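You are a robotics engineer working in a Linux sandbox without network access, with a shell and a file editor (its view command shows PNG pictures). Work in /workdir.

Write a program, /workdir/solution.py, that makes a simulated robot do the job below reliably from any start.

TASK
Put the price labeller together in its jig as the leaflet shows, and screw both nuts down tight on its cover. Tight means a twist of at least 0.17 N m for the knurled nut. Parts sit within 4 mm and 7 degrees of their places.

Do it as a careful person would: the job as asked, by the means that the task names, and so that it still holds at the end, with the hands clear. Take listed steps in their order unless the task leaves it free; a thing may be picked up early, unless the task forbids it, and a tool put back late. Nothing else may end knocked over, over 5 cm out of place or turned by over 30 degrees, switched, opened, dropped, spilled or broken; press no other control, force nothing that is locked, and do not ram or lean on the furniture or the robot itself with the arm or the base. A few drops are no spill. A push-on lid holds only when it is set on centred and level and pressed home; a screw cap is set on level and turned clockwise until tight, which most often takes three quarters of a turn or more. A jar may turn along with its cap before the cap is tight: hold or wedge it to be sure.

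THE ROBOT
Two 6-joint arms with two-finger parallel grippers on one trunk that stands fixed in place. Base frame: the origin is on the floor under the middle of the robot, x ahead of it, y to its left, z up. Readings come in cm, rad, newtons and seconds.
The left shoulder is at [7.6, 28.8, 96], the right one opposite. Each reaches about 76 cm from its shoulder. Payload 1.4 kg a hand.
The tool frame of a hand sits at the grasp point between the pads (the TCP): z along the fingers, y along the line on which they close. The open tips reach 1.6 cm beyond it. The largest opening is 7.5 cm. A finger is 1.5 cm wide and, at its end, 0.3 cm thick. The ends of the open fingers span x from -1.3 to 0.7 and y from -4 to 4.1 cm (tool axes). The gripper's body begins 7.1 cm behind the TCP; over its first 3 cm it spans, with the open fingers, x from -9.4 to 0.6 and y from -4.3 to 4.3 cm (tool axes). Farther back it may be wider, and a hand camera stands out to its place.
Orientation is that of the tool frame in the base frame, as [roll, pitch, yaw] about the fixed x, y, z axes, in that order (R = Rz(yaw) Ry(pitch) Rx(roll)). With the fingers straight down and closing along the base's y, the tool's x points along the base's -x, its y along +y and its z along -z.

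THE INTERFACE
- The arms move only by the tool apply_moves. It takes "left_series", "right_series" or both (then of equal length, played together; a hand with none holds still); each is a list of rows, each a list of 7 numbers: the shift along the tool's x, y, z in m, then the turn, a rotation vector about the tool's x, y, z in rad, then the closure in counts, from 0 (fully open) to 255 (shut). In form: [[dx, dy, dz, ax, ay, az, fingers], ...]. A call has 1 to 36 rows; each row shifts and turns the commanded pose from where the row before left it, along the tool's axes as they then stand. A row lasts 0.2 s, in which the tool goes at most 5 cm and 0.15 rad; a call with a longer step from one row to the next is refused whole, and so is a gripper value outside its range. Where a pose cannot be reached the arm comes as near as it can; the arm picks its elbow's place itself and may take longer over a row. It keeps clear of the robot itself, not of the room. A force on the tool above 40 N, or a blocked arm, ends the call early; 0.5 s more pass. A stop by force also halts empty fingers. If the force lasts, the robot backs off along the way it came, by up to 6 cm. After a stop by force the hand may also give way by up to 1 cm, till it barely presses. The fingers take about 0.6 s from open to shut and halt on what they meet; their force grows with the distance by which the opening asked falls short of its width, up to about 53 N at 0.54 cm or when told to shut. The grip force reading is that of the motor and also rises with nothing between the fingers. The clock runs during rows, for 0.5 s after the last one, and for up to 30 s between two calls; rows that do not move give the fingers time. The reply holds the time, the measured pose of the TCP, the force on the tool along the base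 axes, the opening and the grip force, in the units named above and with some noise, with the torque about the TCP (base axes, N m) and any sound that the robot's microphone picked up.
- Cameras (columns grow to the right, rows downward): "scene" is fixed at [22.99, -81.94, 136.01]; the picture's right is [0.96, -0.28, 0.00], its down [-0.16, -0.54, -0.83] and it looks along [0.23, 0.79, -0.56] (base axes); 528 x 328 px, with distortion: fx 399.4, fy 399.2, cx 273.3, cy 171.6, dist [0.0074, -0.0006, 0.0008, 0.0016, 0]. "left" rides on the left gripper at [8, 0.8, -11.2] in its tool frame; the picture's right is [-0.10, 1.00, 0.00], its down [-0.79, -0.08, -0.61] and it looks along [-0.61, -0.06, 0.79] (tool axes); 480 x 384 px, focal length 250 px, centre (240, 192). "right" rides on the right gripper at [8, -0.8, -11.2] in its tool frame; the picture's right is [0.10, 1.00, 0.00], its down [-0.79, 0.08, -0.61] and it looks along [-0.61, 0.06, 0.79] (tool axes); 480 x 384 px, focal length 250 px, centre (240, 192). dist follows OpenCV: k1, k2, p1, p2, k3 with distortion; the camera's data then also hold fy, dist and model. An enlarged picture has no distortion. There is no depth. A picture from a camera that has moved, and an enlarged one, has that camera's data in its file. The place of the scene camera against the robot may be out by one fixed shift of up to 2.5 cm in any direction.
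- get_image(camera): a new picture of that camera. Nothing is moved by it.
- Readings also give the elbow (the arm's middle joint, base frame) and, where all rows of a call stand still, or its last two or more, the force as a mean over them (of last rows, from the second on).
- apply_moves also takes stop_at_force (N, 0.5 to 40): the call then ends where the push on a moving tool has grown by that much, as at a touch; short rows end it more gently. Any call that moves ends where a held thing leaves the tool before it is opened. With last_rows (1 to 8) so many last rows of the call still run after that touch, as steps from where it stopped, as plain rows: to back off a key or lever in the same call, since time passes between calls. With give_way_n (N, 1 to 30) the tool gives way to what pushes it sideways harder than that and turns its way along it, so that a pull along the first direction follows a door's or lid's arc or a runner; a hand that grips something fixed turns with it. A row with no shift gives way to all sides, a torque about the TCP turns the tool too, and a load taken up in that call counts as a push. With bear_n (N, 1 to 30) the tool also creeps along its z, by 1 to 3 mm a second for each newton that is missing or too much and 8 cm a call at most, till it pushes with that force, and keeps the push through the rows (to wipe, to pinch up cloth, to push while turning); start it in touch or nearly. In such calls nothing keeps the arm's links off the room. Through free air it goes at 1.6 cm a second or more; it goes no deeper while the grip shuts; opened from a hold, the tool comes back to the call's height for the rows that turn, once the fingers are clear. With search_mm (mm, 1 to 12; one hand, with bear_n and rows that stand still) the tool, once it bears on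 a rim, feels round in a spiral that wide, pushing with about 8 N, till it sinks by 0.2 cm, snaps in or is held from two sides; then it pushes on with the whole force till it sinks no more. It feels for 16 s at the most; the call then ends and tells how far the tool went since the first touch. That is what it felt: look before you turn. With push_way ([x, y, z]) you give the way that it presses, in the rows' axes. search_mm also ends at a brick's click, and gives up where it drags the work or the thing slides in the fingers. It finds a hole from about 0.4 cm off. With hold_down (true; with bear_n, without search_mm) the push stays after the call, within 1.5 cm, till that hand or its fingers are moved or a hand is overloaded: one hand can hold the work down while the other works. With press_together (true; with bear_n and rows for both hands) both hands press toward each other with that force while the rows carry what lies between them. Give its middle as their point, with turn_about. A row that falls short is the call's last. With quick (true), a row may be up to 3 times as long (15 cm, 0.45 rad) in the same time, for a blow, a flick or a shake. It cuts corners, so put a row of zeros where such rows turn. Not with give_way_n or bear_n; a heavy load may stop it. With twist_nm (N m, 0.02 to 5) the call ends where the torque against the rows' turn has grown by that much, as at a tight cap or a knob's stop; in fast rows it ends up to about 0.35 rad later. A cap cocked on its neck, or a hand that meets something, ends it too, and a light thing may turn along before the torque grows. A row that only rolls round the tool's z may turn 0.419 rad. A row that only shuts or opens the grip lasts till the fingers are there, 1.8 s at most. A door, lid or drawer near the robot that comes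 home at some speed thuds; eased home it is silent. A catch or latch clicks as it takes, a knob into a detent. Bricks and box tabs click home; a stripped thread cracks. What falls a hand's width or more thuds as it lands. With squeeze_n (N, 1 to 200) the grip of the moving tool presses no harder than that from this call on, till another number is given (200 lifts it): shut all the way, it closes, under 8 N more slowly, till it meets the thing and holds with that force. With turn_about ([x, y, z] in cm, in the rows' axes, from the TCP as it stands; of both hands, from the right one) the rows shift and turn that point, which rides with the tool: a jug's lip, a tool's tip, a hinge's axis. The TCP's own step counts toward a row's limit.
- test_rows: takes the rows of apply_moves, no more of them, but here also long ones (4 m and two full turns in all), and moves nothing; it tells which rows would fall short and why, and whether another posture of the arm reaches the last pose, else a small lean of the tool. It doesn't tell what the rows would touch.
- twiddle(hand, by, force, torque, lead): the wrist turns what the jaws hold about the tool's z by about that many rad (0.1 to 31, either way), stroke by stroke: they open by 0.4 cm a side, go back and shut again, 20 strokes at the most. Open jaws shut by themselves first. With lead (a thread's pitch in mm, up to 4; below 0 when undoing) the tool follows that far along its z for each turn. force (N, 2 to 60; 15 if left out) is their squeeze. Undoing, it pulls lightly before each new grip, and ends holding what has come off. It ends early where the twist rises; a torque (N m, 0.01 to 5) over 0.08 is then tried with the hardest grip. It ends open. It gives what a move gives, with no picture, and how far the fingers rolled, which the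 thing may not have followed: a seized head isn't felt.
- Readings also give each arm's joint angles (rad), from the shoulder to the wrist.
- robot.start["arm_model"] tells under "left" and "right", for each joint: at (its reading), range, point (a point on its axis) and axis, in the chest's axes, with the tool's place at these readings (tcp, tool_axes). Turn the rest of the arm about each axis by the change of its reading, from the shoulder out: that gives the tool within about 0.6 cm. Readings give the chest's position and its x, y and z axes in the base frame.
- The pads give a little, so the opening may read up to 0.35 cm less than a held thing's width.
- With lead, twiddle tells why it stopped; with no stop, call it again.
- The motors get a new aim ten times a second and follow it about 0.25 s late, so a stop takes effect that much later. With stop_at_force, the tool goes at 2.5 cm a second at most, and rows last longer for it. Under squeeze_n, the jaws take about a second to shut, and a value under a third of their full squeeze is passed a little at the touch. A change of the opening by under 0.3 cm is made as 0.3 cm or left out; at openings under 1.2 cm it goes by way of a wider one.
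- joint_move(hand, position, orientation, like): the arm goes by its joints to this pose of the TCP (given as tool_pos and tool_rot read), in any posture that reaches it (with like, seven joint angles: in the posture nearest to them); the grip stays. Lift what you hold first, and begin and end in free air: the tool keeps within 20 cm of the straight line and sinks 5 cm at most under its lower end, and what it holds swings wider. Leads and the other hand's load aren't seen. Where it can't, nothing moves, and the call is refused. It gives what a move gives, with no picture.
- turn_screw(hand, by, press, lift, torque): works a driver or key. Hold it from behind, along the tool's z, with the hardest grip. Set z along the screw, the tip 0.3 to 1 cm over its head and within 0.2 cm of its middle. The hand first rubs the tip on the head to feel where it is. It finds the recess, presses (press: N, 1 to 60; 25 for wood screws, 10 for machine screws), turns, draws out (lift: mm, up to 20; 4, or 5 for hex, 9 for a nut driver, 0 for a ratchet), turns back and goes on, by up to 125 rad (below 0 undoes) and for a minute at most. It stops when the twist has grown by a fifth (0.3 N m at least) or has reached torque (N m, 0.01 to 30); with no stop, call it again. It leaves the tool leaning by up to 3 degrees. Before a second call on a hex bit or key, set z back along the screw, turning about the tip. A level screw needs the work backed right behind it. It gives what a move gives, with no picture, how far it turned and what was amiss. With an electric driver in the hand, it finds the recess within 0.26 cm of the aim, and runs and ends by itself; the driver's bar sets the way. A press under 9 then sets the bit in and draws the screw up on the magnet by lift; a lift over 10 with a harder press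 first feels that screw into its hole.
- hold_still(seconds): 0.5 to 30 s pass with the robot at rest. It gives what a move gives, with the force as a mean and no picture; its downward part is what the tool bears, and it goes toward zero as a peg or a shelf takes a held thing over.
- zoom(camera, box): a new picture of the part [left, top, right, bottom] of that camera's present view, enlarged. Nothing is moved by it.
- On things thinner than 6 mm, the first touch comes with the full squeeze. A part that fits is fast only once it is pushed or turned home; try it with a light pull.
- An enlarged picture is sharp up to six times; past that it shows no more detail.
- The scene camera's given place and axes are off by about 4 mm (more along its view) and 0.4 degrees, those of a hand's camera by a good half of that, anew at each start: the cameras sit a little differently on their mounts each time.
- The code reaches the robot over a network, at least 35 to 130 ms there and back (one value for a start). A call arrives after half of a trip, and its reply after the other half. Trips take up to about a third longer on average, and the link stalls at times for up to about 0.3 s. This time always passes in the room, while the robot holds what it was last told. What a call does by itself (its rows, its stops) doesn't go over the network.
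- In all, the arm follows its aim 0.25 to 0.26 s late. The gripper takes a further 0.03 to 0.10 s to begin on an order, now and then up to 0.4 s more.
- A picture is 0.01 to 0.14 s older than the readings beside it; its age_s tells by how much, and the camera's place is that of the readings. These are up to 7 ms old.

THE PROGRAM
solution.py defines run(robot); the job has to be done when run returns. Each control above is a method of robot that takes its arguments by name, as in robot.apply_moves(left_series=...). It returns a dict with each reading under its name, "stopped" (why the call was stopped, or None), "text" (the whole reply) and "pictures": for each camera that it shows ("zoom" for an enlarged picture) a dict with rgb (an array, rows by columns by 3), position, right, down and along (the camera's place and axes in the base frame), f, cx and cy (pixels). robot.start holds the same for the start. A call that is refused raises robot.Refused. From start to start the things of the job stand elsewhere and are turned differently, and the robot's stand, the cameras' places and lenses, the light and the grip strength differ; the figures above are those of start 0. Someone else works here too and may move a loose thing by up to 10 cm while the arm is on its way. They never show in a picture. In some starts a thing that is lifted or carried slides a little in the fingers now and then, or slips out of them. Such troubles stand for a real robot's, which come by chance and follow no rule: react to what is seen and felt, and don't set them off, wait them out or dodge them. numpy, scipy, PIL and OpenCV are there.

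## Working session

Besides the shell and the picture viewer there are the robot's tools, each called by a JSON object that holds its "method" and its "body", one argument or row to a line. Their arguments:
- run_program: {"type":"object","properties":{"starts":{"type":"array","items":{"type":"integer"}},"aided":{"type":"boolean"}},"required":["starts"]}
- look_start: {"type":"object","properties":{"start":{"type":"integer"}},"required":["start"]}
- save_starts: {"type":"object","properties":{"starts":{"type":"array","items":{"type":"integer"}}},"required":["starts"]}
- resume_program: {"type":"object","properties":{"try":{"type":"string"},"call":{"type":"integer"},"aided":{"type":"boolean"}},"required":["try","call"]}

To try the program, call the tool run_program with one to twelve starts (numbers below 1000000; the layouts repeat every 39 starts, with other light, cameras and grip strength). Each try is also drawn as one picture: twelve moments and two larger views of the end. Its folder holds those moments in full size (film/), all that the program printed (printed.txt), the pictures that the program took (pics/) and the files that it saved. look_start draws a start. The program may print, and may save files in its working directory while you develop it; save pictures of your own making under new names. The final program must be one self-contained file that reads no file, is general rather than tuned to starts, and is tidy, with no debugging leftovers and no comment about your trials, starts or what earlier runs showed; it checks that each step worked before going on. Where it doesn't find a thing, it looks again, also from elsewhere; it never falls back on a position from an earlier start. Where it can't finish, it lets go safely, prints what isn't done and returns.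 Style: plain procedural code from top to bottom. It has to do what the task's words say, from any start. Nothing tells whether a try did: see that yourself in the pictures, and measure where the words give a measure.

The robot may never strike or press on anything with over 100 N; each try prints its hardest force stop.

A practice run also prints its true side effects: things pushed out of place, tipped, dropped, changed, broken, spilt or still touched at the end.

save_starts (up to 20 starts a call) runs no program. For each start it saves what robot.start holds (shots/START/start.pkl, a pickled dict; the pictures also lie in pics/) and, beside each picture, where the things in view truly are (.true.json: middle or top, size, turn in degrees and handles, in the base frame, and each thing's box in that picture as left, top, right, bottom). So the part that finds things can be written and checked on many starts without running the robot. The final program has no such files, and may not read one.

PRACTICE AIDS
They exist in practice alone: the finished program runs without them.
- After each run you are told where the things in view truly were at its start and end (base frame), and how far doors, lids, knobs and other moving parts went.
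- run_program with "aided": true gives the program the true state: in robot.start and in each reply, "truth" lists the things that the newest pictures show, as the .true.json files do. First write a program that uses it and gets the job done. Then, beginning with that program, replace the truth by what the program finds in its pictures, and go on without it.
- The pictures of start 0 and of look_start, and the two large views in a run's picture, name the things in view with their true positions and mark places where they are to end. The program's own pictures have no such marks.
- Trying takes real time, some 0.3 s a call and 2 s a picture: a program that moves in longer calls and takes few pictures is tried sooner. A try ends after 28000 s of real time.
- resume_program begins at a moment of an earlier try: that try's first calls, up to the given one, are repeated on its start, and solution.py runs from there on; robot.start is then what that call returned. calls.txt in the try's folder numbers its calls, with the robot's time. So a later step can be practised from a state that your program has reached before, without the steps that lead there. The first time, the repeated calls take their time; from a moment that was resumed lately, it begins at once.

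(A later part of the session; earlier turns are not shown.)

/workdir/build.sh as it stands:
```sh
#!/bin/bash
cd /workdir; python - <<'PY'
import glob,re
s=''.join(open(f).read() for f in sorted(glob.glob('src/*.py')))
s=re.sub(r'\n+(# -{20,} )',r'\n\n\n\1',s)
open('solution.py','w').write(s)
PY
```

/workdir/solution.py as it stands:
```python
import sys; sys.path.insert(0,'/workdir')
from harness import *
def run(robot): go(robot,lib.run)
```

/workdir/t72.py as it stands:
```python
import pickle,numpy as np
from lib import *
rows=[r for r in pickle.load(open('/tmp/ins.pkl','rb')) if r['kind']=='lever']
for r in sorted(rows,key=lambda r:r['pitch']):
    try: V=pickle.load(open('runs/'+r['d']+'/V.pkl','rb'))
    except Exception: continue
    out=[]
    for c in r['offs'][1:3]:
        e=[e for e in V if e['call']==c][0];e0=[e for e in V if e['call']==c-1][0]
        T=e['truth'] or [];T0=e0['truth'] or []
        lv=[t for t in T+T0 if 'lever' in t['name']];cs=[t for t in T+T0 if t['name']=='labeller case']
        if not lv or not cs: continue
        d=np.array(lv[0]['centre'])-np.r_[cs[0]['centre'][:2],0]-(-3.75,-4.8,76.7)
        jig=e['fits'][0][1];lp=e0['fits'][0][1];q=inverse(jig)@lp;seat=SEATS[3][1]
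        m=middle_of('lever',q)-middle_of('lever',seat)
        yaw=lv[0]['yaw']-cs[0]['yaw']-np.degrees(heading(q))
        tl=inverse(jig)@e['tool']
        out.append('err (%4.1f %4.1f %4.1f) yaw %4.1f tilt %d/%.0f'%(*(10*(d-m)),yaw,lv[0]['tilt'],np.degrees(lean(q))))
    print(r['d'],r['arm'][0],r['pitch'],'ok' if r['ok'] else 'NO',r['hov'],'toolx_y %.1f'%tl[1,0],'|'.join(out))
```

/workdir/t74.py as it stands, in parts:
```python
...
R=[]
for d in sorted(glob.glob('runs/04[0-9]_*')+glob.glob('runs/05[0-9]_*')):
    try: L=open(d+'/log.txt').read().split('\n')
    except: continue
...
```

{"method": "run_program", "body": {
  "starts": [166,167,174,176,156,73,172,178,179,180,181,182],
  "aided": true
}}

```text
start 166: the program ran to its end; ended at 1774 s after 855 calls; force stops 0; side effects: none; picture: runs/053_start166/film.png
truly, at the start (base frame, cm): label roll middle [65.9, 40.7, 75.1], turned -107.0 degrees; feed wheel middle [74.5, 24.5, 75.0], turned 19.0 degrees; ink roller middle [41.9, 1.1, 75.0], turned 50.0 degrees; print head middle [55.0, 30.5, 75.9], turned -90.0 degrees; return spring middle [36.1, 25.9, 74.6], turned -161.0 degrees; squeeze lever middle [39.2, 18.2, 75.8], turned 178.0 degrees; labeller cover middle [48.0, -39.6, 76.1], turned -92.0 degrees; knurled nut middle [63.0, -23.3, 74.6], turned -176.0 degrees; knurled nut middle [36.8, -20.0, 74.6], turned -98.0 degrees; labeller parts board middle [53.5, 26.0, 75.2], turned -90.0 degrees; labeller case middle [56.2, -3.9, 77.3], turned -90.0 degrees; labeller jig middle [56.0, -4.0, 75.2], turned -90.0 degrees; cover board middle [53.3, -35.1, 74.8], turned -91.0 degrees
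truly, at the end (base frame, cm): label roll middle [57.6, -2.4, 76.8], turned 172.0 degrees; feed wheel middle [53.4, 1.2, 76.7], turned 4.0 degrees; ink roller middle [53.4, 5.3, 76.7], turned 54.0 degrees; print head middle [57.4, 3.6, 76.8], turned -90.0 degrees; squeeze lever middle [52.4, -8.8, 76.7], turned -90.0 degrees; labeller cover middle [56.2, -4.1, 78.4], turned -90.0 degrees; knurled nut middle [57.6, -14.3, 79.0], turned 142.0 degrees; knurled nut middle [59.6, 6.5, 79.0], turned -66.0 degrees; cover board middle [53.3, -35.1, 74.8], turned -91.0 degrees; labeller parts board middle [53.5, 26.0, 75.2], turned -90.0 degrees; bleach ticket middle [58.6, 57.2, 77.1], turned -90.0 degrees
truly, parts that move: yellow display tray left inner wall turns from 90 (shut) to 0 (open) degrees: 0 at the start, 0 to 0 on the way, 0 at the end; yellow display tray left front ear turns from 90 (shut) to 0 (open) degrees: 0 at the start, 0 to 0 on the way, 0 at the end; yellow display tray left outer wall turns from 90 (shut) to 0 (open) degrees: 0 at the start, 0 to 0 on the way, 0 at the end; yellow display tray left back ear turns from 90 (shut) to 0 (open) degrees: 0 at the start, 0 to 0 on the way, 0 at the end; yellow display tray left wall top turns from 90 (shut) to 0 (open) degrees: 0 at the start, 0 to 0 on the way, 0 at the end
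The labeller is put together and both nuts are tight.
VERDICT head 1 roller 1 wheel 1 lever 1 spring 1 roll 1 cover 1 nut 0 nut 0 855

start 167: the program ran to its end; ended at 1809 s after 850 calls; force stops 0; side effects: none; picture: runs/053_start167/film.png
truly, at the start (base frame, cm): label roll middle [67.6, 34.8, 75.1], turned 98.0 degrees; feed wheel middle [51.4, 21.3, 75.8], turned 95.0 degrees; ink roller middle [31.4, 17.6, 75.0], turned -59.0 degrees; print head middle [44.3, 32.9, 75.9], turned 19.0 degrees; return spring middle [60.2, 25.9, 74.6], turned -74.0 degrees; squeeze lever middle [25.7, 37.0, 75.0], turned -101.0 degrees; labeller cover middle [43.4, -32.3, 76.1], turned 0.0 degrees; knurled nut middle [44.6, -23.3, 75.4], turned -84.0 degrees; knurled nut middle [35.9, -16.5, 74.6], turned -23.0 degrees; labeller parts board middle [43.5, 31.0, 75.2], turned -90.0 degrees; labeller jig middle [46.0, 1.0, 75.2], turned -90.0 degrees; labeller case middle [46.2, 1.1, 77.3], turned -90.0 degrees; cover board middle [43.5, -29.0, 74.8], turned -90.0 degrees; labeller leaflet middle [73.9, -1.0, 87.3], turned -96.0 degrees
truly, at the end (base frame, cm): label roll middle [47.6, 2.8, 76.8], turned 60.0 degrees; feed wheel middle [43.4, 6.4, 76.7], turned 84.0 degrees; return spring middle [47.5, -4.4, 77.3], turned -90.0 degrees; squeeze lever middle [42.4, -3.7, 76.7], turned -90.0 degrees; labeller cover middle [46.2, 1.1, 78.4], turned -90.0 degrees; knurled nut middle [47.5, -9.2, 79.0], turned -74.0 degrees; knurled nut middle [49.7, 11.6, 79.0], turned 10.0 degrees; labeller parts board middle [43.5, 31.0, 75.2], turned -90.0 degrees; cover board middle [43.5, -29.0, 74.8], turned -90.0 degrees; bleach ticket middle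 [48.6, 62.2, 77.1], turned -90.0 degrees; cistern block box middle [56.0, -48.5, 78.1], turned -86.0 degrees; toilet cleaner ticket middle [53.4, 62.2, 77.1], turned -90.0 degrees; small toilet cleaner bottle middle [61.6, 55.1, 82.9], turned 78.0 degrees; ticket board middle [51.0, 67.0, 75.0], turned -90.0 degrees; bathroom cleaner ticket middle [48.6, 71.8, 77.1], turned -90.0 degrees; yellow display tray left front ear middle [51.1, -63.9, 74.1], turned to 0.0 degrees (shut 90.0, open 0.0)
truly, parts that move: yellow display tray left front ear turns from 90 (shut) to 0 (open) degrees: 0 at the start, 0 to 0 on the way, 0 at the end; yellow display tray left inner wall turns from 90 (shut) to 0 (open) degrees: 0 at the start, 0 to 0 on the way, 0 at the end; yellow display tray left back ear turns from 90 (shut) to 0 (open) degrees: 0 at the start, 0 to 0 on the way, 0 at the end; yellow display tray left wall top turns from 90 (shut) to 0 (open) degrees: 0 at the start, 0 to 0 on the way, 0 at the end
The labeller is put together and both nuts are tight.
VERDICT head 1 roller 1 wheel 1 lever 1 spring 1 roll 1 cover 0 nut 0 nut 0 850

start 174: the program ran to its end; ended at 1929 s after 919 calls; force stops 0; side effects: none; picture: runs/053_start174/film.png
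truly, at the start (base frame, cm): label roll middle [54.5, 45.4, 75.1], turned 107.0 degrees; feed wheel middle [45.3, 23.8, 75.8], turned -14.0 degrees; ink roller middle [30.0, 28.3, 75.0], turned -101.0 degrees; print head middle [50.0, 35.5, 75.9], turned -90.0 degrees; return spring middle [38.5, 24.3, 75.4], turned 51.0 degrees; squeeze lever middle [74.9, 28.0, 75.0], turned 33.0 degrees; labeller cover middle [43.2, -28.6, 76.1], turned 172.0 degrees; knurled nut middle [36.2, -17.6, 75.4], turned 24.0 degrees; knurled nut middle [36.3, 2.9, 74.6], turned -52.0 degrees; labeller parts board middle [48.5, 31.0, 75.2], turned -90.0 degrees; labeller case middle [51.2, 1.1, 77.3], turned -90.0 degrees; labeller jig middle [51.0, 1.0, 75.2], turned -90.0 degrees; cover board middle [47.9, -25.6, 74.8], turned -94.0 degrees
truly, at the end (base frame, cm): feed wheel middle [48.3, 6.2, 76.7], turned -17.0 degrees; squeeze lever middle [47.5, -3.8, 76.7], turned -90.0 degrees; labeller cover middle [51.2, 1.0, 78.4], turned -89.0 degrees; knurled nut middle [52.6, -9.3, 79.0], turned 10.0 degrees; knurled nut middle [54.5, 11.6, 79.0], turned -42.0 degrees; labeller parts board middle [48.5, 31.0, 75.2], turned -90.0 degrees; cover board middle [47.9, -25.6, 74.8], turned -94.0 degrees; bleach ticket middle [53.6, 62.2, 77.1], turned -90.0 degrees; cistern block box middle [61.0, -48.5, 78.1], turned -86.0 degrees; toilet cleaner ticket middle [58.4, 62.2, 77.1], turned -90.0 degrees; yellow display tray left front ear middle [56.1, -63.9, 74.1], turned to 0.0 degrees (shut 90.0, open 0.0)
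truly, parts that move: yellow display tray left inner wall turns from 90 (shut) to 0 (open) degrees: 0 at the start, 0 to 0 on the way, 0 at the end; yellow display tray left outer wall turns from 90 (shut) to 0 (open) degrees: 0 at the start, 0 to 0 on the way, 0 at the end; yellow display tray left back ear turns from 90 (shut) to 0 (open) degrees: 0 at the start, 0 to 0 on the way, 0 at the end; yellow display tray left wall top turns from 90 (shut) to 0 (open) degrees: 0 at the start, 0 to 0 on the way, 0 at the end; yellow display tray left front ear turns from 90 (shut) to 0 (open) degrees: 0 at the start, 0 to 0 on the way, 0 at the end
The labeller is put together and both nuts are tight.
VERDICT head 1 roller 1 wheel 1 lever 0 spring 1 roll 1 cover 0 nut 0 nut 0 919

start 176: the program ran to its end; ended at 1805 s after 827 calls; force stops 0; side effects: none; picture: runs/053_start176/film.png
truly, at the start (base frame, cm): label roll middle [42.8, 32.5, 75.5], turned -90.0 degrees; feed wheel middle [25.0, 8.0, 75.0], turned -65.0 degrees; ink roller middle [30.5, 6.0, 75.0], turned -171.0 degrees; print head middle [44.2, 19.5, 75.9], turned 1.0 degrees; return spring middle [50.9, 9.1, 75.2], turned 91.0 degrees; squeeze lever middle [34.7, 23.5, 75.8], turned -148.0 degrees; labeller cover middle [41.8, -44.4, 76.1], turned -8.0 degrees; knurled nut middle [56.9, -15.7, 74.6], turned -98.0 degrees; knurled nut middle [30.7, -4.9, 74.6], turned 107.0 degrees; labeller case middle [46.2, -8.9, 77.3], turned -90.0 degrees; labeller jig middle [46.0, -9.0, 75.2], turned -90.0 degrees; labeller parts board middle [43.6, 20.0, 75.2], turned -91.0 degrees; cover board middle [42.3, -41.1, 74.8], turned -98.0 degrees; labeller leaflet middle [73.0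, -13.2, 87.3], turned -87.0 degrees
truly, at the end (base frame, cm): print head middle [47.3, -1.2, 76.8], turned -90.0 degrees; return spring middle [47.6, -14.4, 77.3], turned 90.0 degrees; squeeze lever middle [42.4, -13.7, 76.7], turned -90.0 degrees; labeller cover middle [46.2, -9.0, 78.4], turned -89.0 degrees; knurled nut middle [47.6, -19.2, 79.0], turned -97.0 degrees; knurled nut middle [49.5, 1.7, 79.0], turned 130.0 degrees; cover board middle [42.3, -41.1, 74.8], turned -98.0 degrees; labeller parts board middle [43.6, 20.0, 75.2], turned -91.0 degrees; small toilet cleaner bottle middle [61.6, 45.1, 82.9], turned 78.0 degrees; cistern block box middle [56.0, -58.5, 78.1], turned -86.0 degrees; small floor cleaner bottle middle [61.6, 54.0, 82.9], turned -100.0 degrees
truly, parts that move: yellow display tray left inner wall turns from 90 (shut) to 0 (open) degrees: 0 at the start, 0 to 0 on the way, 0 at the end; yellow display tray left front ear turns from 90 (shut) to 0 (open) degrees: 0 at the start, 0 to 0 on the way, 0 at the end; yellow display tray left back ear turns from 90 (shut) to 0 (open) degrees: 0 at the start, 0 to 0 on the way, 0 at the end; yellow display tray left wall top turns from 90 (shut) to 0 (open) degrees: 0 at the start, 0 to 0 on the way, 0 at the end; yellow display tray left outer wall turns from 90 (shut) to 0 (open) degrees: 0 at the start, 0 to 0 on the way, 0 at the end
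The labeller is put together and both nuts are tight.
VERDICT head 1 roller 1 wheel 1 lever 1 spring 1 roll 1 cover 1 nut 0 nut 0 827

start 156: the program ran to its end; ended at 2018 s after 962 calls; force stops 0; side effects: none; picture: runs/053_start156/film.png
truly, at the start (base frame, cm): label roll middle [69.9, 25.2, 75.6], turned -19.0 degrees; feed wheel middle [35.4, 15.9, 75.0], turned -136.0 degrees; ink roller middle [35.4, 27.7, 75.0], turned 15.0 degrees; print head middle [55.0, 25.5, 75.9], turned -90.0 degrees; return spring middle [36.5, 4.5, 74.6], turned 179.0 degrees; squeeze lever middle [41.7, -6.1, 75.0], turned -68.0 degrees; labeller cover middle [53.5, -38.6, 76.1], turned 1.0 degrees; knurled nut middle [34.8, -4.0, 74.6], turned -125.0 degrees; knurled nut middle [66.2, -11.6, 74.6], turned -49.0 degrees; labeller parts board middle [53.5, 21.0, 75.2], turned -90.0 degrees; cover board middle [53.4, -35.3, 74.8], turned -89.0 degrees; labeller case middle [56.2, -8.9, 77.3], turned -90.0 degrees; labeller jig middle [56.0, -9.0, 75.2], turned -90.0 degrees
truly, at the end (base frame, cm): label roll middle [57.6, -7.3, 76.8], turned -46.0 degrees; print head middle [57.4, -1.3, 76.8], turned -90.0 degrees; squeeze lever middle [52.4, -13.8, 76.7], turned -90.0 degrees; labeller cover middle [56.2, -9.0, 78.4], turned -90.0 degrees; knurled nut middle [59.7, 1.5, 79.0], turned -112.0 degrees; knurled nut middle [57.5, -19.3, 79.0], turned -58.0 degrees; cover board middle [53.4, -35.3, 74.8], turned -89.0 degrees; bleach ticket middle [58.6, 52.2, 77.1], turned -90.0 degrees; labeller parts board middle [53.5, 21.0, 75.2], turned -90.0 degrees
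truly, parts that move: yellow display tray left inner wall turns from 90 (shut) to 0 (open) degrees: 0 at the start, 0 to 0 on the way, 0 at the end; yellow display tray left front ear turns from 90 (shut) to 0 (open) degrees: 0 at the start, 0 to 0 on the way, 0 at the end; yellow display tray left back ear turns from 90 (shut) to 0 (open) degrees: 0 at the start, 0 to 0 on the way, 0 at the end; yellow display tray left outer wall turns from 90 (shut) to 0 (open) degrees: 0 at the start, 0 to 0 on the way, 0 at the end; yellow display tray left wall top turns from 90 (shut) to 0 (open) degrees: 0 at the start, 0 to 0 on the way, 0 at the end
The labeller is put together and both nuts are tight.
VERDICT head 0 roller 1 wheel 1 lever 1 spring 1 roll 1 cover 0 nut 0 nut 0 962

start 73: the program ran to its end; ended at 1769 s after 842 calls; force stops 0; side effects: none; picture: runs/053_start73/film.png
truly, at the start (base frame, cm): label roll middle [64.1, 14.6, 75.1], turned -98.0 degrees; feed wheel middle [45.6, 6.1, 75.8], turned 81.0 degrees; ink roller middle [28.6, 6.8, 75.8], turned -45.0 degrees; print head middle [38.8, 13.3, 75.9], turned -30.0 degrees; return spring middle [31.0, 25.1, 75.4], turned 102.0 degrees; squeeze lever middle [21.7, 22.8, 75.6], turned -70.0 degrees; labeller cover middle [35.6, -44.0, 76.1], turned 155.0 degrees; knurled nut middle [22.8, -17.0, 74.6], turned 57.0 degrees; knurled nut middle [51.6, -7.4, 74.6], turned 74.0 degrees; labeller parts board middle [37.5, 15.3, 75.2], turned -89.0 degrees; labeller case middle [41.2, -13.9, 77.3], turned -90.0 degrees; labeller jig middle [41.0, -14.0, 75.2], turned -90.0 degrees; cover board middle [37.6, -43.5, 74.8], turned -89.0 degrees; labeller leaflet middle [67.0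, -18.1, 87.3], turned -82.0 degrees; small toilet cleaner bottle middle [56.6, 40.1, 82.9], turned 78.0 degrees
truly, at the end (base frame, cm): label roll middle [42.6, -12.3, 76.8], turned -114.0 degrees; feed wheel middle [38.3, -8.7, 76.7], turned 91.0 degrees; print head middle [42.3, -6.3, 76.8], turned -89.0 degrees; squeeze lever middle [37.5, -18.8, 76.7], turned -89.0 degrees; labeller cover middle [41.2, -13.9, 78.4], turned -90.0 degrees; knurled nut middle [42.6, -24.2, 79.0], turned -16.0 degrees; knurled nut middle [44.5, -3.4, 79.0], turned 102.0 degrees; cover board middle [37.6, -43.5, 74.8], turned -89.0 degrees; ticket board middle [46.0, 52.0, 75.0], turned -90.0 degrees; small floor cleaner bottle middle [56.6, 49.0, 82.9], turned -100.0 degrees; small toilet cleaner bottle middle [56.6, 40.1, 82.9], turned 78.0 degrees; cistern block box middle [51.0, -63.5, 78.1], turned -86.0 degrees; labeller parts board middle [37.6, 15.3, 75.2], turned -89.0 degrees; labeller jig middle [41.0, -14.0, 75.2], turned -90.0 degrees; labeller case middle [41.2, -13.9, 77.3], turned -90.0 degrees; small bathroom cleaner bottle middle [64.4, 40.2, 82.9], turned -84.0 degrees
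truly, parts that move: yellow display tray left inner wall turns from 90 (shut) to 0 (open) degrees: 0 at the start, 0 to 0 on the way, 0 at the end; yellow display tray left back ear turns from 90 (shut) to 0 (open) degrees: 0 at the start, 0 to 0 on the way, 0 at the end; yellow display tray left wall top turns from 90 (shut) to 0 (open) degrees: 0 at the start, 0 to 0 on the way, 0 at the end; yellow display tray left front ear turns from 90 (shut) to 0 (open) degrees: 0 at the start, 0 to 0 on the way, 0 at the end
The labeller is put together and both nuts are tight.
VERDICT head 1 roller 1 wheel 1 lever 1 spring 1 roll 1 cover 0 nut 0 nut 0 842

start 172: the program ran to its end; ended at 2122 s after 920 calls; force stops 0; side effects: none; picture: runs/053_start172/film.png
truly, at the start (base frame, cm): label roll middle [70.6, 39.6, 75.1], turned 115.0 degrees; feed wheel middle [23.4, 7.3, 75.0], turned 137.0 degrees; ink roller middle [38.0, 35.9, 75.8], turned -130.0 degrees; print head middle [47.3, 31.6, 75.9], turned 95.0 degrees; return spring middle [59.8, 26.0, 74.6], turned -103.0 degrees; squeeze lever middle [24.3, 33.7, 75.0], turned 103.0 degrees; labeller cover middle [41.9, -32.5, 76.1], turned 6.0 degrees; knurled nut middle [40.3, -22.4, 75.4], turned -107.0 degrees; knurled nut middle [30.2, -3.5, 74.6], turned -80.0 degrees; labeller parts board middle [43.5, 31.0, 75.2], turned -90.0 degrees; labeller jig middle [46.0, 1.0, 75.2], turned -90.0 degrees; labeller case middle [46.2, 1.1, 77.3], turned -90.0 degrees; cover board middle [41.6, -29.2, 74.8], turned -84.0 degrees
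truly, at the end (base frame, cm): label roll middle [47.5, 2.8, 76.8], turned 75.0 degrees; print head middle [47.3, 8.8, 76.8], turned -90.0 degrees; return spring middle [47.5, -4.4, 77.3], turned -90.0 degrees; squeeze lever middle [42.4, -3.7, 76.7], turned -90.0 degrees; labeller cover middle [46.2, 1.1, 78.4], turned -90.0 degrees; knurled nut middle [47.6, -9.1, 79.0], turned -113.0 degrees; knurled nut middle [49.5, 11.7, 79.0], turned -68.0 degrees; cover board middle [41.6, -29.2, 74.8], turned -84.0 degrees; labeller parts board middle [43.5, 31.0, 75.2], turned -90.0 degrees; cistern block box middle [56.0, -48.5, 78.1], turned -86.0 degrees; bleach ticket middle [48.6, 62.2, 77.1], turned -90.0 degrees; toilet cleaner ticket middle [53.4, 62.2, 77.1], turned -90.0 degrees; yellow display tray left front ear middle [51.1, -63.9, 74.1], turned to 0.0 degrees (shut 90.0, open 0.0); small toilet cleaner bottle middle [61.6, 55.1, 82.9], turned 78.0 degrees; ticket board middle [51.0, 67.0, 75.0], turned -90.0 degrees; cistern block box middle [65.0, -48.0, 78.1], turned -96.0 degrees
truly, parts that move: yellow display tray left front ear turns from 90 (shut) to 0 (open) degrees: 0 at the start, 0 to 0 on the way, 0 at the end; yellow display tray left outer wall turns from 90 (shut) to 0 (open) degrees: 0 at the start, 0 to 0 on the way, 0 at the end; yellow display tray left inner wall turns from 90 (shut) to 0 (open) degrees: 0 at the start, 0 to 0 on the way, 0 at the end; yellow display tray left back ear turns from 90 (shut) to 0 (open) degrees: 0 at the start, 0 to 0 on the way, 0 at the end; yellow display tray left wall top turns from 90 (shut) to 0 (open) degrees: 0 at the start, 0 to 0 on the way, 0 at the end
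The labeller is put together and both nuts are tight.
VERDICT head 1 roller 1 wheel 1 lever 1 spring 1 roll 1 cover 0 nut 0 nut 0 920

start 178: the program ran to its end; ended at 1852 s after 875 calls; force stops 0; side effects: none; picture: runs/053_start178/film.png
truly, at the start (base frame, cm): label roll middle [61.5, 26.9, 75.9], turned -147.0 degrees; feed wheel middle [72.3, 19.5, 75.0], turned -168.0 degrees; ink roller middle [38.4, -2.2, 75.0], turned 82.0 degrees; print head middle [52.8, 23.6, 75.9], turned 149.0 degrees; return spring middle [35.9, 5.8, 74.6], turned 7.0 degrees; squeeze lever middle [35.6, 18.7, 75.5], turned 39.0 degrees; labeller cover middle [53.7, -43.2, 76.1], turned 2.0 degrees; knurled nut middle [51.2, -33.2, 75.4], turned 132.0 degrees; knurled nut middle [54.3, -26.9, 74.6], turned 30.0 degrees; cover board middle [51.4, -39.7, 74.8], turned -88.0 degrees; labeller jig middle [56.0, -9.0, 75.2], turned -90.0 degrees; labeller case middle [56.2, -8.9, 77.3], turned -90.0 degrees; bleach ticket middle [58.6, 52.2, 77.1], turned -90.0 degrees; bathroom cleaner ticket middle [58.6, 61.8, 77.1], turned -90.0 degrees; labeller parts board middle [53.0, 18.8, 75.2], turned -90.0 degrees; toilet cleaner ticket middle [63.4, 52.2, 77.1], turned -90.0 degrees
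truly, at the end (base frame, cm): label roll middle [57.6, -7.3, 76.8], turned -152.0 degrees; feed wheel middle [53.4, -3.7, 76.7], turned -163.0 degrees; ink roller middle [53.3, 0.3, 76.7], turned 68.0 degrees; print head middle [57.3, -1.3, 76.8], turned -90.0 degrees; squeeze lever middle [52.4, -13.8, 76.7], turned -90.0 degrees; labeller cover middle [56.2, -9.0, 78.4], turned -89.0 degrees; knurled nut middle [57.6, -19.2, 79.0], turned 133.0 degrees; knurled nut middle [59.6, 1.6, 79.0], turned 48.0 degrees; cover board middle [51.4, -39.7, 74.8], turned -88.0 degrees; labeller parts board middle [53.0, 18.8, 75.2], turned -90.0 degrees
truly, parts that move: yellow display tray left inner wall turns from 90 (shut) to 0 (open) degrees: 0 at the start, 0 to 0 on the way, 0 at the end; yellow display tray left back ear turns from 90 (shut) to 0 (open) degrees: 0 at the start, 0 to 0 on the way, 0 at the end; yellow display tray left outer wall turns from 90 (shut) to 0 (open) degrees: 0 at the start, 0 to 0 on the way, 0 at the end; yellow display tray left wall top turns from 90 (shut) to 0 (open) degrees: 0 at the start, 0 to 0 on the way, 0 at the end; yellow display tray left front ear turns from 90 (shut) to 0 (open) degrees: 0 at the start, 0 to 0 on the way, 0 at the end
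The labeller is put together and both nuts are tight.
VERDICT head 1 roller 1 wheel 1 lever 1 spring 1 roll 1 cover 1 nut 0 nut 0 875

start 179: the program ran to its end; ended at 1772 s after 817 calls; force stops 0; side effects: none; picture: runs/053_start179/film.png
truly, at the start (base frame, cm): label roll middle [45.0, 18.2, 75.9], turned 40.0 degrees; feed wheel middle [40.4, 37.6, 75.0], turned -112.0 degrees; ink roller middle [59.1, 19.4, 75.8], turned 175.0 degrees; print head middle [43.7, 28.4, 75.9], turned 87.0 degrees; return spring middle [40.3, 32.3, 75.4], turned -175.0 degrees; squeeze lever middle [32.5, 27.4, 75.8], turned -62.0 degrees; labeller cover middle [47.6, -34.3, 76.1], turned 2.0 degrees; knurled nut middle [47.5, -24.4, 75.4], turned 30.0 degrees; knurled nut middle [44.7, -46.2, 74.6], turned 81.0 degrees; labeller jig middle [51.0, -4.0, 75.2], turned -90.0 degrees; labeller case middle [51.2, -3.9, 77.3], turned -90.0 degrees; cover board middle [47.6, -31.0, 74.8], turned -88.0 degrees; labeller parts board middle [45.3, 23.7, 75.2], turned -92.0 degrees
truly, at the end (base frame, cm): label roll middle [52.5, -2.2, 76.8], turned 23.0 degrees; ink roller middle [48.3, 5.4, 76.7], turned 167.0 degrees; print head middle [52.3, 3.8, 76.8], turned -90.0 degrees; squeeze lever middle [47.4, -8.7, 76.7], turned -90.0 degrees; labeller cover middle [51.1, -3.8, 78.4], turned -90.0 degrees; knurled nut middle [54.5, 6.7, 79.0], turned 48.0 degrees; knurled nut middle [52.6, -14.1, 79.0], turned 113.0 degrees; cover board middle [47.6, -31.0, 74.8], turned -88.0 degrees; labeller parts board middle [45.3, 23.7, 75.2], turned -92.0 degrees; cistern block box middle [61.0, -53.5, 78.1], turned -86.0 degrees; toilet cleaner ticket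 middle [58.4, 57.2, 77.1], turned -90.0 degrees; ticket board middle [56.0, 62.0, 75.0], turned -90.0 degrees
truly, parts that move: yellow display tray left inner wall turns from 90 (shut) to 0 (open) degrees: 0 at the start, 0 to 0 on the way, 0 at the end; yellow display tray left outer wall turns from 90 (shut) to 0 (open) degrees: 0 at the start, 0 to 0 on the way, 0 at the end; yellow display tray left back ear turns from 90 (shut) to 0 (open) degrees: 0 at the start, 0 to 0 on the way, 0 at the end; yellow display tray left wall top turns from 90 (shut) to 0 (open) degrees: 0 at the start, 0 to 0 on the way, 0 at the end; yellow display tray left front ear turns from 90 (shut) to 0 (open) degrees: 0 at the start, 0 to 0 on the way, 0 at the end
The labeller is put together and both nuts are tight.
VERDICT head 1 roller 1 wheel 1 lever 1 spring 2 roll 1 cover 1 nut 0 nut 0 817

start 180: the program ran to its end; ended at 1768 s after 829 calls; force stops 0; side effects: none; picture: runs/053_start180/film.png
truly, at the start (base frame, cm): label roll middle [40.5, 32.6, 75.6], turned 30.0 degrees; feed wheel middle [72.3, 20.4, 75.0], turned -152.0 degrees; ink roller middle [31.9, -4.3, 75.0], turned -168.0 degrees; print head middle [42.9, 19.2, 75.9], turned -108.0 degrees; return spring middle [37.8, 8.0, 74.6], turned 144.0 degrees; squeeze lever middle [24.4, 22.1, 75.0], turned 104.0 degrees; labeller cover middle [36.8, -38.5, 76.1], turned 180.0 degrees; knurled nut middle [57.6, -20.4, 74.6], turned 145.0 degrees; cover board middle [42.1, -37.2, 74.8], turned -91.0 degrees; labeller jig middle [46.0, -9.0, 75.2], turned -90.0 degrees; labeller case middle [46.2, -8.9, 77.3], turned -90.0 degrees; bleach ticket middle [48.6, 52.2, 77.1],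 turned -90.0 degrees; toilet cleaner ticket middle [53.4, 52.2, 77.1], turned -90.0 degrees; labeller parts board middle [43.5, 21.0, 75.2], turned -90.0 degrees; bathroom cleaner ticket middle [48.6, 61.8, 77.1], turned -90.0 degrees; ticket board middle [51.0, 57.0, 75.0], turned -90.0 degrees
truly, at the end (base frame, cm): feed wheel middle [43.3, -3.7, 76.7], turned -167.0 degrees; print head middle [47.4, -1.4, 76.8], turned -89.0 degrees; return spring middle [47.5, -14.6, 77.3], turned -90.0 degrees; squeeze lever middle [42.4, -13.8, 76.7], turned -90.0 degrees; labeller cover middle [46.3, -9.0, 78.4], turned -90.0 degrees; knurled nut middle [49.5, 1.6, 79.0], turned 165.0 degrees; knurled nut middle [47.6, -19.2, 79.0], turned 8.0 degrees; cover board middle [42.1, -37.2, 74.8], turned -91.0 degrees; bleach ticket middle [48.6, 52.2, 77.1], turned -90.0 degrees; toilet cleaner ticket middle [53.4, 52.2, 77.1], turned -90.0 degrees; labeller parts board middle [43.5, 21.0, 75.2], turned -90.0 degrees; bathroom cleaner ticket middle [48.6, 61.8, 77.1], turned -90.0 degrees; ticket board middle [51.0, 57.0, 75.0], turned -90.0 degrees; cistern block box middle [56.0, -58.5, 78.1], turned -86.0 degrees; small toilet cleaner bottle middle [61.6, 45.1, 82.9], turned 78.0 degrees; floor cleaner ticket middle [53.4, 61.8, 77.1], turned -90.0 degrees
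truly, parts that move: yellow display tray left outer wall turns from 90 (shut) to 0 (open) degrees: 0 at the start, 0 to 0 on the way, 0 at the end; yellow display tray left back ear turns from 90 (shut) to 0 (open) degrees: 0 at the start, 0 to 0 on the way, 0 at the end; yellow display tray left inner wall turns from 90 (shut) to 0 (open) degrees: 0 at the start, 0 to 0 on the way, 0 at the end; yellow display tray left wall top turns from 90 (shut) to 0 (open) degrees: 0 at the start, 0 to 0 on the way, 0 at the end; yellow display tray left front ear turns from 90 (shut) to 0 (open) degrees: 0 at the start, 0 to 0 on the way, 0 at the end
The labeller is put together and both nuts are tight.
VERDICT head 1 roller 1 wheel 1 lever 1 spring 1 roll 1 cover 1 nut 0 nut 0 829

start 181: the program ran to its end; ended at 1853 s after 871 calls; force stops 0; side effects: none; picture: runs/053_start181/film.png
truly, at the start (base frame, cm): label roll middle [49.5, 31.8, 75.9], turned 154.0 degrees; feed wheel middle [66.5, -4.0, 75.0], turned -20.0 degrees; ink roller middle [67.5, 12.5, 75.0], turned 68.0 degrees; print head middle [51.8, 22.8, 75.9], turned 172.0 degrees; return spring middle [35.5, 26.9, 74.6], turned -142.0 degrees; squeeze lever middle [45.9, 16.4, 75.8], turned 165.0 degrees; labeller cover middle [52.3, -35.7, 76.1], turned -1.0 degrees; knurled nut middle [43.9, -3.2, 74.6], turned 14.0 degrees; knurled nut middle [38.3, -4.0, 74.6], turned 28.0 degrees; labeller jig middle [56.0, -4.0, 75.2], turned -90.0 degrees; labeller case middle [56.2, -3.9, 77.3], turned -90.0 degrees; cover board middle [52.4, -32.4, 74.8], turned -91.0 degrees; bleach ticket middle [58.6, 57.2, 77.1], turned -90.0 degrees
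truly, at the end (base frame, cm): label roll middle [57.6, -2.3, 76.8], turned 100.0 degrees; feed wheel middle [53.4, 1.3, 76.7], turned -9.0 degrees; ink roller middle [53.3, 5.3, 76.7], turned 56.0 degrees; print head middle [57.3, 3.7, 76.8], turned -90.0 degrees; squeeze lever middle [52.5, -8.8, 76.7], turned -89.0 degrees; labeller cover middle [56.1, -4.1, 78.4], turned -90.0 degrees; knurled nut middle [59.5, 6.6, 79.0], turned 22.0 degrees; knurled nut middle [57.6, -14.2, 79.0], turned -7.0 degrees; cover board middle [52.4, -32.4, 74.8], turned -91.0 degrees; labeller parts board middle [53.5, 26.0, 75.2], turned -90.0 degrees
truly, parts that move: yellow display tray left inner wall turns from 90 (shut) to 0 (open) degrees: 0 at the start, 0 to 0 on the way, 0 at the end; yellow display tray left wall top turns from 90 (shut) to 0 (open) degrees: 0 at the start, 0 to 0 on the way, 0 at the end; yellow display tray left front ear turns from 90 (shut) to 0 (open) degrees: 0 at the start, 0 to 0 on the way, 0 at the end; yellow display tray left outer wall turns from 90 (shut) to 0 (open) degrees: 0 at the start, 0 to 0 on the way, 0 at the end
The labeller is put together and both nuts are tight.
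VERDICT head 1 roller 1 wheel 1 lever 0 spring 1 roll 1 cover 1 nut 0 nut 0 871

start 182: the program ran to its end; ended at 2006 s after 929 calls; force stops 0; side effects: none; picture: runs/053_start182/film.png
truly, at the start (base frame, cm): label roll middle [69.2, 21.4, 75.9], turned 170.0 degrees; feed wheel middle [43.1, 14.1, 75.8], turned -33.0 degrees; ink roller middle [44.3, -14.4, 75.0], turned -179.0 degrees; print head middle [53.0, 25.9, 75.9], turned 77.0 degrees; return spring middle [34.6, 22.0, 74.6], turned -16.0 degrees; squeeze lever middle [38.8, 1.2, 75.0], turned 41.0 degrees; labeller cover middle [47.4, -41.9, 76.1], turned 166.0 degrees; knurled nut middle [40.8, -23.0, 74.6], turned -127.0 degrees; knurled nut middle [39.9, -15.2, 74.6], turned -27.0 degrees; bleach ticket middle [58.6, 52.2, 77.1], turned -90.0 degrees; labeller jig middle [56.0, -9.0, 75.2], turned -90.0 degrees; labeller case middle [56.2, -8.9, 77.3], turned -90.0 degrees; labeller parts board middle [53.8, 24.2, 75.2], turned -88.0 degrees; bathroom cleaner ticket middle [58.6, 61.8, 77.1], turned -90.0 degrees; toilet cleaner ticket middle [63.4, 52.2, 77.1], turned -90.0 degrees; ticket board middle [61.0, 57.0, 75.0], turned -90.0 degrees
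truly, at the end (base frame, cm): label roll middle [57.6, -7.5, 76.8], turned 150.0 degrees; feed wheel middle [53.4, -3.8, 76.7], turned -63.0 degrees; ink roller middle [53.4, 0.2, 76.7], turned -170.0 degrees; print head middle [57.4, -1.4, 76.8], turned -90.0 degrees; squeeze lever middle [52.5, -13.8, 76.7], turned -90.0 degrees; labeller cover middle [56.2, -9.2, 78.4], turned -90.0 degrees; knurled nut middle [57.6, -19.3, 79.0], turned -136.0 degrees; knurled nut middle [59.6, 1.5, 79.0], turned -21.0 degrees; cover board middle [53.5, -39.0, 74.8], turned -90.0 degrees; bleach ticket middle [58.6, 52.2, 77.1], turned -90.0 degrees; labeller parts board middle [53.8, 24.2, 75.2], turned -88.0 degrees; bathroom cleaner ticket middle [58.6, 61.8, 77.1], turned -90.0 degrees
truly, parts that move: yellow display tray left inner wall turns from 90 (shut) to 0 (open) degrees: 0 at the start, 0 to 0 on the way, 0 at the end; yellow display tray left wall top turns from 90 (shut) to 0 (open) degrees: 0 at the start, 0 to 0 on the way, 0 at the end; yellow display tray left front ear turns from 90 (shut) to 0 (open) degrees: 0 at the start, 0 to 0 on the way, 0 at the end; yellow display tray left outer wall turns from 90 (shut) to 0 (open) degrees: 0 at the start, 0 to 0 on the way, 0 at the end
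The labeller is put together and both nuts are tight.
VERDICT head 0 roller 1 wheel 1 lever 1 spring 1 roll 1 cover 1 nut 0 nut 0 929
```

```bash
cd /workdir; export OMP_NUM_THREADS=1 OPENBLAS_NUM_THREADS=1; ./build.sh; cmp solution.py /tmp/final4.py; sed -i "s#glob.glob('runs/04\[0-9\]_\*')+glob.glob('runs/05\[0-9\]_\*')#glob.glob('runs/053_*')#" t71.py t74.py; python t71.py; python t74.py | head -8; grep -hE "STOPPED|TEXT|FAILED|False|DRIFT|SEARCH|LIFTS" runs/053_*/log.txt -H | sed 's#runs/053_start##; s#/log.txt##' | cut -c1-170; python t72.py | cut -c1-100
```

```text
head 12 fail 0
    -10 10 2 fail 0 feels 0.0 looks 2.0
    10 30 6 fail 0 feels 0.2 looks 2.8
    30 45 4 fail 0 feels 0.0 looks 2.5
roller 12 fail 0
    -10 10 6 fail 0 feels 0.3 looks 2.5
    10 30 5 fail 0 feels 0.4 looks 3.0
    30 45 1 fail 0 feels 1.0 looks 2.0
wheel 12 fail 0
    -10 10 3 fail 0 feels 0.0 looks 2.0
    10 30 4 fail 0 feels 0.0 looks 2.2
    45 70 5 fail 0 feels 0.2 looks 2.4
lever 12 fail 0
    -10 10 4 fail 0 feels 0.0 looks 2.2
    10 30 2 fail 0 feels 0.5 looks 4.5
    30 45 2 fail 0 feels 0.0 looks 2.5
    45 70 4 fail 0 feels 0.2 looks 2.8
spring 12 fail 0
    -10 10 1 fail 0 feels 1.0 looks 3.0
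    10 30 11 fail 0 feels 1.2 looks 2.8
roll 12 fail 0
    10 30 4 fail 0 feels 0.0 looks 2.8
    30 45 5 fail 0 feels 0.0 looks 2.0
    45 70 3 fail 0 feels 0.0 looks 2.3
cover 12 fail 0
    -10 10 4 fail 0 feels 0.2 looks 2.0
    10 30 7 fail 0 feels 0.0 looks 2.3
    30 45 1 fail 0 feels 0.0 looks 2.0
nut 24 fail 0
    -10 10 5 fail 0 feels 0.0 looks 3.4
    10 30 12 fail 0 feels 0.0 looks 3.2
    30 45 7 fail 0 feels 0.7 looks 4.9
[]
head 1 stuck 1 [14.   7.2  7.9 -0.   0.1  0.4 -0.5] sd [0. 0.] | sank 0 
roller 5 stuck 1 [28.   6.5  6.8  0.5 -0.9  1.7 -1.9] sd [0. 0.] | sank 4 [19.2  6.5  3.   0.8  0.4  0.3 -0.8]
wheel 1 stuck 0  sd  | sank 1 [49.   9.1  6.2  0.6  0.3  0.9 -1.4]
lever 2 stuck 2 [30.   8.   7.8  2.6  2.5  3.1  1.8] sd [0.1 2.3] | sank 0 
spring 14 stuck 11 [15.1  4.3  5.1  0.4  0.2  1.2  0.1] sd [1.  0.6] | sank 3 [16.3  6.2  2.3  0.6  0.3  0.6 -0.3]
cover 1 stuck 0  sd  | sank 1 [ 7.   5.3  1.9 -0.9  0.5  1.4 -0.3]
nut 5 stuck 4 [38.5  5.8  5.   1.1 -0.7  1.  -0.3] sd [1.9 0.3] | sank 1 [35.   4.9  2.2  0.5 -0.3 -0.9 -1.4]
head [14.   7.2  7.9 -0.   0.1  0.4 -0.5]
156:[304]   TAKE FAILED lever w 2.30/1.10
156:[304]   pick lever False w 2.30/1.10
156:[316]   SEARCH lever True
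156:[459]   SEARCH roll True
156:[589] DRIFT return spring [ 57.6 -14.3  77.3 -90. ] [ 57.6 -14.6  77.3 -90. ] 22
156:[829] DRIFT squeeze lever [ 52.4 -13.6  76.7 -90. ] [ 52.4 -13.9  76.7 -90. ] 0
166:[494] DRIFT ink roller [53.5  5.3 76.7 52. ] [53.4  5.2 76.7 48. ] 0
166:[496] DRIFT ink roller [53.4  5.2 76.7 48. ] [53.4  5.3 76.7 56. ] 0
166:[497] DRIFT return spring [ 57.5  -9.4  77.3 -90. ] [ 57.6  -9.7  77.3 -90. ] 22
167:[463] DRIFT feed wheel [43.4  6.3 76.7 91. ] [43.4  6.3 76.7 85. ] 0
167:[463] DRIFT ink roller [ 43.3  10.3  76.7 -55. ] [ 43.4  10.3  76.7 -63. ] 0
167:[497] DRIFT label roll [47.6  2.6 76.8 65. ] [47.6  2.8 76.8 61. ] 0
172:[346]   SEARCH lever True
174:[554] STOPPED apply_moves stopped in row 5 (left hand): the torque grew by the amount asked; the commanded pose is now the measured one
176:[611] DRIFT labeller cover [ 46.2  -8.8  78.4 -90. ] [ 46.2  -9.1  78.4 -90. ] 0
180:[422] STOPPED apply_moves stopped in row 7 (right hand): the held thing left the tool; the commanded pose is now the measured one
180:[422]   pick cover False w 3.28/5.00
180:[484] DRIFT ink roller [  43.5    0.4   76.7 -144. ] [  43.4    0.4   76.7 -140. ] 0
181:[446]   TAKE FAILED cover w 6.26/5.00
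181:[446]   pick cover False w 6.26/5.00
181:[457]   SEARCH cover True
181:[545] DRIFT return spring [ 57.5  -9.4  77.3 -91. ] [ 57.5  -9.7  77.3 -91. ] 45
73:[621]   TAKE FAILED nut w 3.58/2.36
73:[621]   pick nut False w 3.58/2.36
053_start156 r 7 ok 0 toolx_y -1.0 err (-0.7  0.9 -1.8) yaw -0.5 tilt 1/1|err (-1.1  1.1 -2.3) yaw  
053_start178 r 7 ok 0 toolx_y -1.0 err (-0.6  0.4 -0.1) yaw  0.5 tilt 1/0
053_start180 r 7 ok 0 toolx_y -1.0 err (-0.7  1.1 -0.5) yaw  0.2 tilt 0/0
053_start182 r 7 ok 0 toolx_y -1.0 err (-0.3  1.7 -1.6) yaw -0.4 tilt 1/1
053_start174 r 14 ok 1 toolx_y -1.0 err (-1.2  0.9 -1.6) yaw  0.2 tilt 0/2|err (-1.0  1.4 -0.9) yaw 
053_start181 r 21 ok 0 toolx_y -0.9 err (-0.5  0.7 -1.3) yaw  0.2 tilt 3/1|err (-0.7  0.9 -1.2) yaw 
053_start172 l 35 ok 0 toolx_y 0.8 err (-0.8 -1.0 -1.9) yaw -0.1 tilt 2/0
053_start179 l 35 ok 0 toolx_y 0.8 err (-1.2 -1.7 -0.7) yaw -0.1 tilt 1/1|err (-0.4 -1.4 -0.5) yaw  
053_start176 r 46 ok 1 toolx_y -0.7 err (-0.5  2.5 -0.6) yaw -0.9 tilt 1/0|err (-0.9  2.9 -0.8) yaw 
053_start166 r 49 ok 0 toolx_y -0.7 err (-0.6  0.5 -0.6) yaw -0.1 tilt 0/1|err (-0.6  0.4 -0.4) yaw 
053_start73 r 50 ok 0 toolx_y -0.6 err (-0.4 -0.0 -0.3) yaw -0.6 tilt 0/1
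053_start167 r 55 ok 0 toolx_y -0.6 err (-1.2 -1.5 -0.0) yaw -0.3 tilt 0/0
```

```bash
cd /workdir; awk 'length>120' solution.py | wc -l; python -m pyflakes solution.py 2>&1 | head; grep -nE "truth|open\(|pickle|start[0-9]|trial|print\(" solution.py; grep -n "#" solution.py | grep -v -- "-----"
```

```text
0
python3.13: No module named pyflakes
2480:    print("The labeller is put together and both nuts are tight." if undone is None else f"Not done: {undone}.")
630:# Errors of the readings: joint zeros (6), sag (4), place of the arm (3), its lean (2), camera on its mount (6).
1125:        # Brass looks white where it mirrors the light.
1380:    # A nut's faces look alike: it counts as lying as it did, or the right way up if it has fallen over since.
1647:# The block that the fingers take (its pose in the part and its half sizes), heights for the fingertips over its
1648:# underside with their costs, the squeeze in N, and how high over its seat the part first meets what guides it.
1931:# How far aside, below and above its seat, and how far turned, a part may be seen to lie.
2106:    # Pushed up, the soft arm also gives way outward, by nearly half as much.
2116:    # The cover is hollow, so the studs reach its holes well after they have passed its edge.
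2118:    # Seen along its length, the lever seems nearer to the camera than it is, by an amount that varies.
2258:    # The studs set the cover's place more exactly than it can be seen.
```

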